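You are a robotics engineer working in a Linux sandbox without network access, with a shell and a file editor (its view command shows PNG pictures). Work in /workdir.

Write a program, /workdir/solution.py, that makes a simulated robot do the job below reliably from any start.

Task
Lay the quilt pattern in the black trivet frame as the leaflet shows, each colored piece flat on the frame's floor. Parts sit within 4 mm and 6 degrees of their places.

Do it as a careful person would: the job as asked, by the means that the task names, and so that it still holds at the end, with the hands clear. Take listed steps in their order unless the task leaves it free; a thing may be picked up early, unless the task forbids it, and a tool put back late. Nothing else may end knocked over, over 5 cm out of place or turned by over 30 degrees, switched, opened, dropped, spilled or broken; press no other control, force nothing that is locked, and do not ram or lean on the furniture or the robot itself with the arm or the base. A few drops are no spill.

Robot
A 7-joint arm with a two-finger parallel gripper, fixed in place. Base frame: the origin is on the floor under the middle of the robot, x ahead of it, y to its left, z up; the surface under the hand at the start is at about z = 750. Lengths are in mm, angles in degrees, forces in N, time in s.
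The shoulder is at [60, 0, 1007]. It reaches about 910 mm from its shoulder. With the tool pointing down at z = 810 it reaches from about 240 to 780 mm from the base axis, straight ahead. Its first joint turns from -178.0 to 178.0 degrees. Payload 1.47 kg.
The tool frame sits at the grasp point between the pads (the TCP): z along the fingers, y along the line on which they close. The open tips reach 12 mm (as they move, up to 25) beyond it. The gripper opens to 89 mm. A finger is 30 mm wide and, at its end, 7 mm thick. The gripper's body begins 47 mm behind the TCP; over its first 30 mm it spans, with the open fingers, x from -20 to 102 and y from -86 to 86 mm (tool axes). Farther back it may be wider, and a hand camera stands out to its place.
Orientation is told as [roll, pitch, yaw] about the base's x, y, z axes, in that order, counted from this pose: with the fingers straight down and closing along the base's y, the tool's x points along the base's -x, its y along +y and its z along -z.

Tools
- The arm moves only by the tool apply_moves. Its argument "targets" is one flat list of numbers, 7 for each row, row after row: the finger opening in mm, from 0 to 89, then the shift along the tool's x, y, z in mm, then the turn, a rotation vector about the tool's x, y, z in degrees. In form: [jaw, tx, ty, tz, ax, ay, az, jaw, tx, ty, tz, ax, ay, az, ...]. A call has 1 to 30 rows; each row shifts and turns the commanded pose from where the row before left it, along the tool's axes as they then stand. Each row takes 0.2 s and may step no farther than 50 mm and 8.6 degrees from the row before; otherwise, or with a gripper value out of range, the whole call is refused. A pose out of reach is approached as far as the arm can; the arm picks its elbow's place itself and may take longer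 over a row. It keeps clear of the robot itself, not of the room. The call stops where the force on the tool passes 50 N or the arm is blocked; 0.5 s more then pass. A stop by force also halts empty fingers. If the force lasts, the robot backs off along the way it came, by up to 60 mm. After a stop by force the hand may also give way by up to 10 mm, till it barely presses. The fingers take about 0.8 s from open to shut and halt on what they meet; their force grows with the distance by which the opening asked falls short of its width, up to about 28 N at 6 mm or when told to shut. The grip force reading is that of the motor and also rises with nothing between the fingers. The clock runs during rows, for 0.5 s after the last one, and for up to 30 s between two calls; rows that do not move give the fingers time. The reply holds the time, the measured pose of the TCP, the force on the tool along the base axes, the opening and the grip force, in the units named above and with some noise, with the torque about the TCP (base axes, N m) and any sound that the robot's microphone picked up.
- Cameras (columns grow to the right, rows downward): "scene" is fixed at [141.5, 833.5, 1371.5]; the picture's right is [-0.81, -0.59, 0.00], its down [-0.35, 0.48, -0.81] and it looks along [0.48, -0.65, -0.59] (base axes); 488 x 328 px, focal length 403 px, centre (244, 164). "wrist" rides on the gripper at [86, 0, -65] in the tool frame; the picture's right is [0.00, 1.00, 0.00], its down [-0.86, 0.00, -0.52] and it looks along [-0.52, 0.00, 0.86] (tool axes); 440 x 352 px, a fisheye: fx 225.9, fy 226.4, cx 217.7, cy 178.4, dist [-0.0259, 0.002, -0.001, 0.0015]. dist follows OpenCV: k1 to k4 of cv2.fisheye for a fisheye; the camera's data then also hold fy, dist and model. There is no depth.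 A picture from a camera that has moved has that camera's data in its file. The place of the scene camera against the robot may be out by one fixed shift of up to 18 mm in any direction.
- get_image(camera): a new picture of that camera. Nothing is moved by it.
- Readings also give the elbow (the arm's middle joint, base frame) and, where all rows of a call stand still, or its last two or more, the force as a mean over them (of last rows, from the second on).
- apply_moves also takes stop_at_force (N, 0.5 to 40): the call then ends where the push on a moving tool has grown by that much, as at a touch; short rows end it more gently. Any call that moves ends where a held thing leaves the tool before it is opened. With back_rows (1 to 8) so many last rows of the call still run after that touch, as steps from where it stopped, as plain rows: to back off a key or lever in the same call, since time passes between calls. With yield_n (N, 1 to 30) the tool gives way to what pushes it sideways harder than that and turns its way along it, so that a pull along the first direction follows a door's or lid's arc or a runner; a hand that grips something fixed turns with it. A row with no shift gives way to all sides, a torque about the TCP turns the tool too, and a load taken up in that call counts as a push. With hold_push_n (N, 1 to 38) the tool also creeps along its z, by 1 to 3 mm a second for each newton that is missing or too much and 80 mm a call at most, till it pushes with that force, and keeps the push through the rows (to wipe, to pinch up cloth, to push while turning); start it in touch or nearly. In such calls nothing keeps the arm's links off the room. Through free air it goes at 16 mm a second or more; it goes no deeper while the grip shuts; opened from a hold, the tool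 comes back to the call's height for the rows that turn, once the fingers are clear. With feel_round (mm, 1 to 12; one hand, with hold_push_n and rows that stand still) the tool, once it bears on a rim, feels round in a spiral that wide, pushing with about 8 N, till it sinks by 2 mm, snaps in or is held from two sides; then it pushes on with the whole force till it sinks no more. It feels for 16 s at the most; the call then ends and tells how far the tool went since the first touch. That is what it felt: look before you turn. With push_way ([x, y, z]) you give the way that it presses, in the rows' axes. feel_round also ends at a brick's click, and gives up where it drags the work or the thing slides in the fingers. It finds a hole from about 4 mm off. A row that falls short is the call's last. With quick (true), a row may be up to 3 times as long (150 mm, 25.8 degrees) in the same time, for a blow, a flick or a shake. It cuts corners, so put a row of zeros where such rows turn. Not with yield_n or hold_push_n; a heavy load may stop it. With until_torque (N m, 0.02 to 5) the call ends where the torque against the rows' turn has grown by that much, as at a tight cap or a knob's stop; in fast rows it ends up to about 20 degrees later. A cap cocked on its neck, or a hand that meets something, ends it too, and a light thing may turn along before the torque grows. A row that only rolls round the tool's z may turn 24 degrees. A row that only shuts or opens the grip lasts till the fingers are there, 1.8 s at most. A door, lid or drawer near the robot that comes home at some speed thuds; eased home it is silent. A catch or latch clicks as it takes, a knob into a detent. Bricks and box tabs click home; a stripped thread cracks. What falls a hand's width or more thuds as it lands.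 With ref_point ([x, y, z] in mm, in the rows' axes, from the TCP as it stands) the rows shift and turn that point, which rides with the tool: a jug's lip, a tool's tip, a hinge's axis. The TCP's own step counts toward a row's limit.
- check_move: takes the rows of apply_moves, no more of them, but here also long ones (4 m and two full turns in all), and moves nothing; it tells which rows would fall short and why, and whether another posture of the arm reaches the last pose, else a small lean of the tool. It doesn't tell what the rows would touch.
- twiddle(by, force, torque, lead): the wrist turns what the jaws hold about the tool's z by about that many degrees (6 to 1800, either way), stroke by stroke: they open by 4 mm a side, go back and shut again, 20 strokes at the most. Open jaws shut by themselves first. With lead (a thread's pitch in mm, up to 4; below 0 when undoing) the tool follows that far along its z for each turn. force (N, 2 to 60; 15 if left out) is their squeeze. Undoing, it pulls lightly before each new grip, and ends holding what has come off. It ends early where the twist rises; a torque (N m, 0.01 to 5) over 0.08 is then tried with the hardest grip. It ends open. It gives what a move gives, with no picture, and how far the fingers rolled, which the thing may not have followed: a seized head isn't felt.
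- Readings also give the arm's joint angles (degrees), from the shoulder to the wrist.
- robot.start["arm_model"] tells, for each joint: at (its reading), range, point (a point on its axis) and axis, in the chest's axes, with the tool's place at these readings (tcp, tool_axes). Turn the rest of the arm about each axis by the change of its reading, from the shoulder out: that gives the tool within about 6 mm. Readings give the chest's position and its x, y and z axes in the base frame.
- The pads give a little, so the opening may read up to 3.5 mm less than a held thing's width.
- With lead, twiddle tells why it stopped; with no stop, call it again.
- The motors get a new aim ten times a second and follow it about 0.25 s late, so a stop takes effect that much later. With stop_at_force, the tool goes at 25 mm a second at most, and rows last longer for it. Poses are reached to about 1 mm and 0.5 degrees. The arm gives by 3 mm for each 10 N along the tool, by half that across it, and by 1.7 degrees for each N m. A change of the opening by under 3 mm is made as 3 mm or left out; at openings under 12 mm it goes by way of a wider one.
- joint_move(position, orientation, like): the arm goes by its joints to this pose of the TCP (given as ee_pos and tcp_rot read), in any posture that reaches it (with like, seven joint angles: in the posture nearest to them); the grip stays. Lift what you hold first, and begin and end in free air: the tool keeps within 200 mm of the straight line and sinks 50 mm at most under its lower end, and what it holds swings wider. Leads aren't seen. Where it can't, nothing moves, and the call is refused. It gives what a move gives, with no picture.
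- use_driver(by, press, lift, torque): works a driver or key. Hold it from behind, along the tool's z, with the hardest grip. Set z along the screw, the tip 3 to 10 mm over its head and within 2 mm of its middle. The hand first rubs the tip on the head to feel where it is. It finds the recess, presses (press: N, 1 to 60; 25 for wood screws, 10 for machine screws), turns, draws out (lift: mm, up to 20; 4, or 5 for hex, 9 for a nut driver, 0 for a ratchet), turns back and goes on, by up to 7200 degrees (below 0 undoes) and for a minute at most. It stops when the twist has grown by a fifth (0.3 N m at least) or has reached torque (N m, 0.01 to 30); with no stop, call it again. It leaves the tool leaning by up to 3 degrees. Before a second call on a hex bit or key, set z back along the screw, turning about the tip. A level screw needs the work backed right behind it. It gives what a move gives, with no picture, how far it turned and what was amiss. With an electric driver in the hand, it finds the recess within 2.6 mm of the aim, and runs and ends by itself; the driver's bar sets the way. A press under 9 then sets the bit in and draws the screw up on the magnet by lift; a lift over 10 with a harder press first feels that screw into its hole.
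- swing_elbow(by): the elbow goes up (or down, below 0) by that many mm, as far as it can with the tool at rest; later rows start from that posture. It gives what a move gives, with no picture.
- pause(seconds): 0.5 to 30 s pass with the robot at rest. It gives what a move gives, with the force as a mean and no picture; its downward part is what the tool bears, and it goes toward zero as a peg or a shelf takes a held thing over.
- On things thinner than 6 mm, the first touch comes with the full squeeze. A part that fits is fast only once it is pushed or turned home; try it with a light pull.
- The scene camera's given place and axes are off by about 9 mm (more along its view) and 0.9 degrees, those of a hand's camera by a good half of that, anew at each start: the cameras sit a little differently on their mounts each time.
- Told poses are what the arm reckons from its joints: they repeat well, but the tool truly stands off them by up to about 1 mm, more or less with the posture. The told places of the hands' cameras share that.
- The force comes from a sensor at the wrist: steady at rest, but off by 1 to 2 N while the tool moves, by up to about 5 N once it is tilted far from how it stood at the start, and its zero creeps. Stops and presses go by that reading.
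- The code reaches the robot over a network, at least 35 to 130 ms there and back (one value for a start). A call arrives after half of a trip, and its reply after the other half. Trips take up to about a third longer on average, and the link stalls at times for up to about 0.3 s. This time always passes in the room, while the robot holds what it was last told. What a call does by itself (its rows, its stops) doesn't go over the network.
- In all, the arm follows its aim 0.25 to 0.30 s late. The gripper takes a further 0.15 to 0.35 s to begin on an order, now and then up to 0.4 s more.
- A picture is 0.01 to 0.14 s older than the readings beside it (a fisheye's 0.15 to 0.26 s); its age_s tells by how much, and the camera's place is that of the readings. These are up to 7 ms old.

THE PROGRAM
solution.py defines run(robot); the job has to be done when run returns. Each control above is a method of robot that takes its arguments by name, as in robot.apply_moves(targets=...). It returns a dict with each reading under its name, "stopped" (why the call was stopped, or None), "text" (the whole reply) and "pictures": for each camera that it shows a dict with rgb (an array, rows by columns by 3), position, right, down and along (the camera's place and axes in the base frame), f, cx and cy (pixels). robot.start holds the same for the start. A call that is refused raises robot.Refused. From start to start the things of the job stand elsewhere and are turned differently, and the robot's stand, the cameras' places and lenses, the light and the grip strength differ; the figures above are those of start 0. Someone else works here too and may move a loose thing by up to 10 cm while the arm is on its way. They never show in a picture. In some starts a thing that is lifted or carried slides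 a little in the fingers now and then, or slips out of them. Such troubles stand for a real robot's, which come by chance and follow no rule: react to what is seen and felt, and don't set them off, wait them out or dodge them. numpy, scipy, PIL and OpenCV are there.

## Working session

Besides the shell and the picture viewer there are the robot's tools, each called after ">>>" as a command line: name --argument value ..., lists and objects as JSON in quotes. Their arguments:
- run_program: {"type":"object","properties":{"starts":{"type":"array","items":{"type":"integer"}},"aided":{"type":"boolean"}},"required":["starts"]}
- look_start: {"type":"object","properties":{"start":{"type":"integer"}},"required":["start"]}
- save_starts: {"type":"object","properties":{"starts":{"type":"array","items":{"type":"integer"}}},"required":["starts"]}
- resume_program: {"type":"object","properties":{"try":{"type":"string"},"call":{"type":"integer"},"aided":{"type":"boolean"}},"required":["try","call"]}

Start 0 reads:
clock: 0.0
ee_pos: [384.1, -73.7, 1095.6]
tcp_rot: [0.0, 0.0, -0.1]
contact_force: [0.0, 0.0, 0.0]
moment: [0.0, 0.0, 0.0]
gripper_width: 88.8
grip_force: 0.1
joint angles: [-88.8, -51.4, 45.0, 119.3, 34.1, 100.1, 130.1]
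elbow: [93.1, 205.9, 1219.1]
chest position: [-0.1, 0.1, 1007.1]
chest axes: [[1.0, 0.0, 0.0], [0.0, 1.0, 0.0], [0.0, 0.0, 1.0]]
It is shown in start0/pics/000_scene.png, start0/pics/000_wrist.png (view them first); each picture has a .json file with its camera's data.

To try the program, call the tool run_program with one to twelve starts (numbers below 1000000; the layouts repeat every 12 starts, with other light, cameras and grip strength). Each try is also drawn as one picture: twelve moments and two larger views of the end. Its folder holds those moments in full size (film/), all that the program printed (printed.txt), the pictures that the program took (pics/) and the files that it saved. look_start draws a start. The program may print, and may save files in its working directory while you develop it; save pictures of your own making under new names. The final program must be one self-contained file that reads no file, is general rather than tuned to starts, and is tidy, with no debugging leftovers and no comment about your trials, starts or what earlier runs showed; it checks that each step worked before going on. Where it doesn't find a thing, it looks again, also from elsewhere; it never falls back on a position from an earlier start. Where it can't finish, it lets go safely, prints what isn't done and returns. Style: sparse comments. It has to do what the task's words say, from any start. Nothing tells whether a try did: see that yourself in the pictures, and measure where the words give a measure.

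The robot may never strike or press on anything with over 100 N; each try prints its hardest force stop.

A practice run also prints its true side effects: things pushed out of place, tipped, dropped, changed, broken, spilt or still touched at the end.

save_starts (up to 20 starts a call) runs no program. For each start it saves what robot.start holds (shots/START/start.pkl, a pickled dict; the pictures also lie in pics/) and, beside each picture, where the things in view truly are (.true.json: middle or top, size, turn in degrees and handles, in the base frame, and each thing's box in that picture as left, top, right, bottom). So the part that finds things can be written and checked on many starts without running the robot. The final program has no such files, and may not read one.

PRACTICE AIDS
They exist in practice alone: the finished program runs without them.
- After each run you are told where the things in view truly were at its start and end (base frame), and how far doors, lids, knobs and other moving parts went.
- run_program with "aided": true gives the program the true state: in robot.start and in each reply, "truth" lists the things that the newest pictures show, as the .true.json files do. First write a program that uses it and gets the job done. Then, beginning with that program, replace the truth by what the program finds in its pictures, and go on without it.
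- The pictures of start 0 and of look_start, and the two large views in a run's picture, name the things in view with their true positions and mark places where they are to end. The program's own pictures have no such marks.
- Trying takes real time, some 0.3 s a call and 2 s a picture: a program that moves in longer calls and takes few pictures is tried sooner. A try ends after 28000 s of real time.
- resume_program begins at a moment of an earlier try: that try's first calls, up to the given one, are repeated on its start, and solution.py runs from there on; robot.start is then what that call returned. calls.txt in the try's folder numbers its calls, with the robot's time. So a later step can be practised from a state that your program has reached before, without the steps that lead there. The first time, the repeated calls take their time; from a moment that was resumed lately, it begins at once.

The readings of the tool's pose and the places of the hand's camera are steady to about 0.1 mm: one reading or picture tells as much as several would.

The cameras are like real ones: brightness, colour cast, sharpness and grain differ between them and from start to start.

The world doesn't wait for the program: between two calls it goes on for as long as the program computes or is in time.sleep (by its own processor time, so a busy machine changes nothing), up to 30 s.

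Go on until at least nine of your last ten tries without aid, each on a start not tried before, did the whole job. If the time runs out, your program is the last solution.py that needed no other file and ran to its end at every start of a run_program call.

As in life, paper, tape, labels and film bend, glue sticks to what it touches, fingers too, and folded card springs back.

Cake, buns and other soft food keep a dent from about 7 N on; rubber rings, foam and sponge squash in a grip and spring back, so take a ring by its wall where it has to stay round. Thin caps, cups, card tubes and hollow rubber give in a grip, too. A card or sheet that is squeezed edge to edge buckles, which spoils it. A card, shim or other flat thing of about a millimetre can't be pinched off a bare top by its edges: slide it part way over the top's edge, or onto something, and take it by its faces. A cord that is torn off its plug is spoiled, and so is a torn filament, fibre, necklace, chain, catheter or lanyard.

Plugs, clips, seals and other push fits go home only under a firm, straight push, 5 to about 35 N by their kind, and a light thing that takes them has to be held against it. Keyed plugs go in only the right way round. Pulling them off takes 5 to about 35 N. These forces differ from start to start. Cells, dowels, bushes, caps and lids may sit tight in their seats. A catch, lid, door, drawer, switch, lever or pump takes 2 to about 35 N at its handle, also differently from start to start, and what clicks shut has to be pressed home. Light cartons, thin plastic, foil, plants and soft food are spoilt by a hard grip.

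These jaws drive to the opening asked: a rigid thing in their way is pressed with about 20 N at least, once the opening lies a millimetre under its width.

```bash
cd /workdir; ls -laR . | head -50; cat start0/pics/*.json; nproc; free -g; python3 -c "import numpy, scipy, cv2, PIL; print(numpy.__version__, scipy.__version__, cv2.__version__, PIL.__version__)"
```

```text
.:
total 16
drwxr-xr-x  4 agent agent 4096 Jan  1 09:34 .
drwxr-xr-x 22 root  root  4096 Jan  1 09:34 ..
drwxr-xr-x  2 agent agent 4096 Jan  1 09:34 pics
drwxr-xr-x  3 agent agent 4096 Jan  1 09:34 start0

./pics:
total 8
drwxr-xr-x 2 agent agent 4096 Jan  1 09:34 .
drwxr-xr-x 4 agent agent 4096 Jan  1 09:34 ..

./start0:
total 12
drwxr-xr-x 3 agent agent 4096 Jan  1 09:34 .
drwxr-xr-x 4 agent agent 4096 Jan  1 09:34 ..
drwxr-xr-x 2 agent agent 4096 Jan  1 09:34 pics

./start0/pics:
total 524
drwxr-xr-x 2 agent agent   4096 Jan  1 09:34 .
drwxr-xr-x 3 agent agent   4096 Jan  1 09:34 ..
-rw-r--r-- 1 agent agent    194 Jan  1  1970 000_scene.json
-rw-r--r-- 1 agent agent 267160 Jan  1  1970 000_scene.png
-rw-r--r-- 1 agent agent    266 Jan  1  1970 000_wrist.json
-rw-r--r-- 1 agent agent 248820 Jan  1  1970 000_wrist.png
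{"position": [141.5, 833.5, 1371.5], "right": [-0.8074, -0.59, 0.0], "down": [-0.3486, 0.4771, -0.8068], "along": [0.476, -0.6514, -0.5908], "f": 403.4, "cx": 244.0, "cy": 164.0, "age_s": 0.019}{"position": [297.5, -73.0, 1160.0], "right": [0.0022, 1.0, -0.0004], "down": [0.856, -0.0018, 0.517], "along": [0.517, -0.0014, -0.856], "f": 225.9, "cx": 217.7, "cy": 178.4, "fy": 226.4, "dist": [-0.0259, 0.002, -0.001, 0.0015], "model": "fisheye", "age_s": 0.218}2
               total        used        free      shared  buff/cache   available
Mem:               3           0           3           0           0           3
Swap:              0           0           0
2.3.5 1.16.1 4.12.0 12.3.0
```

View /workdir/start0/pics/000_scene.png

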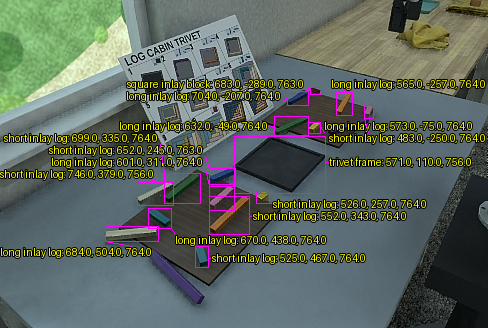

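View /workdir/start0/pics/000_wrist.png

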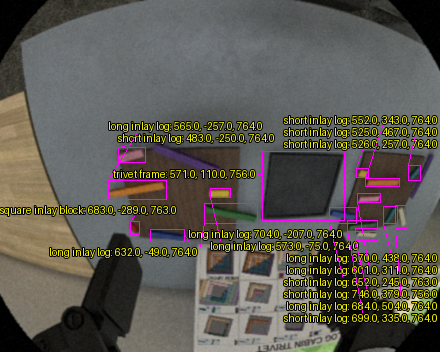

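>>> save_starts --starts '[0,1,2,3,4,5,6,7,8,9,10,11]'

```text
shots/0: start.pkl, pics/000_scene.true.json, pics/000_wrist.true.json
shots/1: start.pkl, pics/000_scene.true.json, pics/000_wrist.true.json
shots/2: start.pkl, pics/000_scene.true.json, pics/000_wrist.true.json
shots/3: start.pkl, pics/000_scene.true.json, pics/000_wrist.true.json
shots/4: start.pkl, pics/000_scene.true.json, pics/000_wrist.true.json
shots/5: start.pkl, pics/000_scene.true.json, pics/000_wrist.true.json
shots/6: start.pkl, pics/000_scene.true.json, pics/000_wrist.true.json
shots/7: start.pkl, pics/000_scene.true.json, pics/000_wrist.true.json
shots/8: start.pkl, pics/000_scene.true.json, pics/000_wrist.true.json
shots/9: start.pkl, pics/000_scene.true.json, pics/000_wrist.true.json
shots/10: start.pkl, pics/000_scene.true.json, pics/000_wrist.true.json
shots/11: start.pkl, pics/000_scene.true.json, pics/000_wrist.true.json
```

```bash
cd /workdir; ls -R shots/0; cat shots/0/pics/000_scene.true.json; echo; python3 -c "
import pickle
d=pickle.load(open('shots/0/start.pkl','rb'))
for k,v in d.items():
    if k=='pictures':
        for c,p in v.items():
            print(c,{kk:(vv.shape if hasattr(vv,'shape') else vv) for kk,vv in p.items()})
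    else: print(k,v)
"
```

```text
shots/0:
pics
start.pkl

shots/0/pics:
000_scene.json
000_scene.png
000_scene.true.json
000_wrist.json
000_wrist.png
000_wrist.true.json
{"time_s": 0.0, "things": [{"name": "trivet frame", "centre": [571.0, 110.0, 756.0], "size": [170.0, 170.0, 12.0], "yaw": -90.0, "tilt": 0, "foot_top_z": [750.0, 762.0], "box": [234, 136, 325, 193]}, {"name": "square inlay block", "centre": [683.0, -289.0, 763.0], "size": [24.0, 24.0, 13.0], "yaw": 66.0, "tilt": 32, "foot_top_z": [749.0, 776.0], "box": [310, 87, 321, 94]}, {"name": "short inlay log", "centre": [526.0, 257.0, 764.0], "size": [24.0, 16.0, 13.0], "yaw": 84.0, "tilt": 0, "foot_top_z": [758.0, 771.0], "box": [256, 191, 269, 203]}, {"name": "long inlay log", "centre": [573.0, -75.0, 764.0], "size": [40.0, 16.0, 13.0], "yaw": -90.0, "tilt": 0, "foot_top_z": [758.0, 771.0], "box": [308, 122, 320, 133]}, {"name": "short inlay log", "centre": [525.0, 467.0, 764.0], "size": [40.0, 16.0, 13.0], "yaw": 143.0, "tilt": 0, "foot_top_z": [758.0, 771.0], "box": [195, 246, 208, 267]}, {"name": "long inlay log", "centre": [670.0, 438.0, 764.0], "size": [56.0, 16.0, 13.0], "yaw": -5.0, "tilt": 0, "foot_top_z": [758.0, 771.0], "box": [148, 208, 171, 228]}, {"name": "short inlay log", "centre": [483.0, -250.0, 764.0], "size": [56.0, 16.0, 13.0], "yaw": 103.0, "tilt": 0, "foot_top_z": [758.0, 771.0], "box": [364, 105, 373, 118]}, {"name": "long inlay log", "centre": [601.0, 311.0, 764.0], "size": [72.0, 16.0, 13.0], "yaw": -90.0, "tilt": 0, "foot_top_z": [758.0, 771.0], "box": [209, 186, 234, 210]}, {"name": "short inlay log", "centre": [652.0, 245.0, 763.0], "size": [72.0, 16.0, 13.0], "yaw": 82.0, "tilt": 10, "foot_top_z": [750.0, 776.0], "box": [209, 168, 235, 184]}, {"name": "long inlay log", "centre": [704.0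, -207.0, 764.0], "size": [88.0, 16.0, 13.0], "yaw": 81.0, "tilt": 0, "foot_top_z": [758.0, 771.0], "box": [287, 91, 308, 105]}, {"name": "short inlay log", "centre": [746.0, 379.0, 756.0], "size": [88.0, 16.0, 13.0], "yaw": -103.0, "tilt": 0, "foot_top_z": [750.0, 763.0], "box": [137, 182, 173, 205]}, {"name": "long inlay log", "centre": [684.0, 504.0, 764.0], "size": [104.0, 16.0, 13.0], "yaw": -137.0, "tilt": 0, "foot_top_z": [758.0, 771.0], "box": [105, 226, 158, 241]}, {"name": "short inlay log", "centre": [699.0, 335.0, 764.0], "size": [104.0, 16.0, 13.0], "yaw": -90.0, "tilt": 0, "foot_top_z": [758.0, 771.0], "box": [164, 173, 200, 203]}, {"name": "long inlay log", "centre": [632.0, -49.0, 764.0], "size": [120.0, 16.0, 13.0], "yaw": 74.0, "tilt": 0, "foot_top_z": [758.0, 771.0], "box": [274, 116, 308, 135]}, {"name": "short inlay log", "centre": [552.0, 343.0, 764.0], "size": [120.0, 16.0, 13.0], "yaw": -90.0, "tilt": 0, "foot_top_z": [758.0, 771.0], "box": [209, 196, 249, 234]}, {"name": "long inlay log", "centre": [565.0, -257.0, 764.0], "size": [136.0, 16.0, 13.0], "yaw": -79.0, "tilt": 0, "foot_top_z": [758.0, 771.0], "box": [336, 92, 352, 115]}]}
stopped None
text clock: 0.0
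ee_pos: [384.1, -73.7, 1095.6]
tcp_rot: [0.0, 0.0, -0.1]
contact_force: [0.0, 0.0, 0.0]
moment: [0.0, 0.0, 0.0]
gripper_width: 88.8
grip_force: 0.1
joint angles: [-88.8, -51.4, 45.0, 119.3, 34.1, 100.1, 130.1]
elbow: [93.1, 205.9, 1219.1]
chest position: [-0.1, 0.1, 1007.1]
chest axes: [[1.0, 0.0, 0.0], [0.0, 1.0, 0.0], [0.0, 0.0, 1.0]]
clock 0.0
ee_pos [384.1, -73.7, 1095.6]
tcp_rot [0.0, 0.0, -0.1]
contact_force [0.0, 0.0, 0.0]
moment [0.0, 0.0, 0.0]
gripper_width 88.8
grip_force 0.1
joint angles [-88.8, -51.4, 45.0, 119.3, 34.1, 100.1, 130.1]
elbow [93.1, 205.9, 1219.1]
chest position [-0.1, 0.1, 1007.1]
chest axes [[1.0, 0.0, 0.0], [0.0, 1.0, 0.0], [0.0, 0.0, 1.0]]
scene {'position': (3,), 'right': (3,), 'down': (3,), 'along': (3,), 'f': 403.4, 'cx': 244.0, 'cy': 164.0, 'age_s': 0.019, 'rgb': (328, 488, 3)}
wrist {'position': (3,), 'right': (3,), 'down': (3,), 'along': (3,), 'f': 225.9, 'cx': 217.7, 'cy': 178.4, 'fy': 226.4, 'dist': (4,), 'model': 'fisheye', 'age_s': 0.218, 'rgb': (352, 440, 3)}
arm_model {'at': [-88.81, -51.35, 45.0, 119.3, 34.12, 100.15, 130.08], 'range': [[-175.0, 175.0], [-116.0, 118.0], [-175.0, 175.0], [-3.0, 181.0], [-175.0, 175.0], [-95.0, 178.0], [-175.0, 175.0]], 'point': [[60.0, 0.0, 0.0], [60.0, 0.0, 0.0], [55.2, 228.8, 183.0], [92.8, 206.4, 212.0], [335.5, -15.4, 335.4], [335.5, -15.4, 335.4], [384.3, -73.6, 238.4]], 'axis': [[0.0, 0.0, 1.0], [0.9998, 0.0208, 0.0], [-0.0162, 0.7808, 0.6245], [0.6977, 0.4562, -0.5523], [0.6325, -0.7543, 0.176], [0.7663, 0.6425, -0.0002], [-0.0003, 0.0, -1.0]], 'slides': [False, False, False, False, False, False, False], 'tcp': [384.3, -73.6, 88.6], 'tool_axes': [[-1.0, 0.0018, 0.0003], [0.0018, 1.0, 0.0], [-0.0003, 0.0, -1.0]]}
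```

```bash
cd /workdir; mkdir -p v; cat > mont.py <<'E'
import sys, cv2, numpy as np
def mont(files, out, cols, scale=1):
    ims=[cv2.imread(f) for f in files]
    ims=[cv2.resize(i,None,fx=scale,fy=scale,interpolation=cv2.INTER_CUBIC) for i in ims]
    h=max(i.shape[0] for i in ims); w=max(i.shape[1] for i in ims)
    rows=(len(ims)+cols-1)//cols
    M=np.zeros((rows*h,cols*w,3),np.uint8)
    for k,i in enumerate(ims):
        M[k//cols*h:k//cols*h+i.shape[0],k%cols*w:k%cols*w+i.shape[1]]=i
    cv2.imwrite(out,M)
if __name__=='__main__':
    mont(sys.argv[4:],sys.argv[1],int(sys.argv[2]),float(sys.argv[3]))
E
python3 mont.py v/sc.png 3 1 $(for i in 0 1 2 3 4 5 6 7 8 9 10 11; do echo shots/$i/pics/000_scene.png; done)
python3 mont.py v/wr.png 4 1 $(for i in 0 1 2 3 4 5 6 7 8 9 10 11; do echo shots/$i/pics/000_wrist.png; done)
python3 mont.py v/s0.png 1 3 shots/0/pics/000_scene.png;python3 mont.py v/w0.png 1 3 shots/0/pics/000_wrist.png
```

```text
(no output)
```

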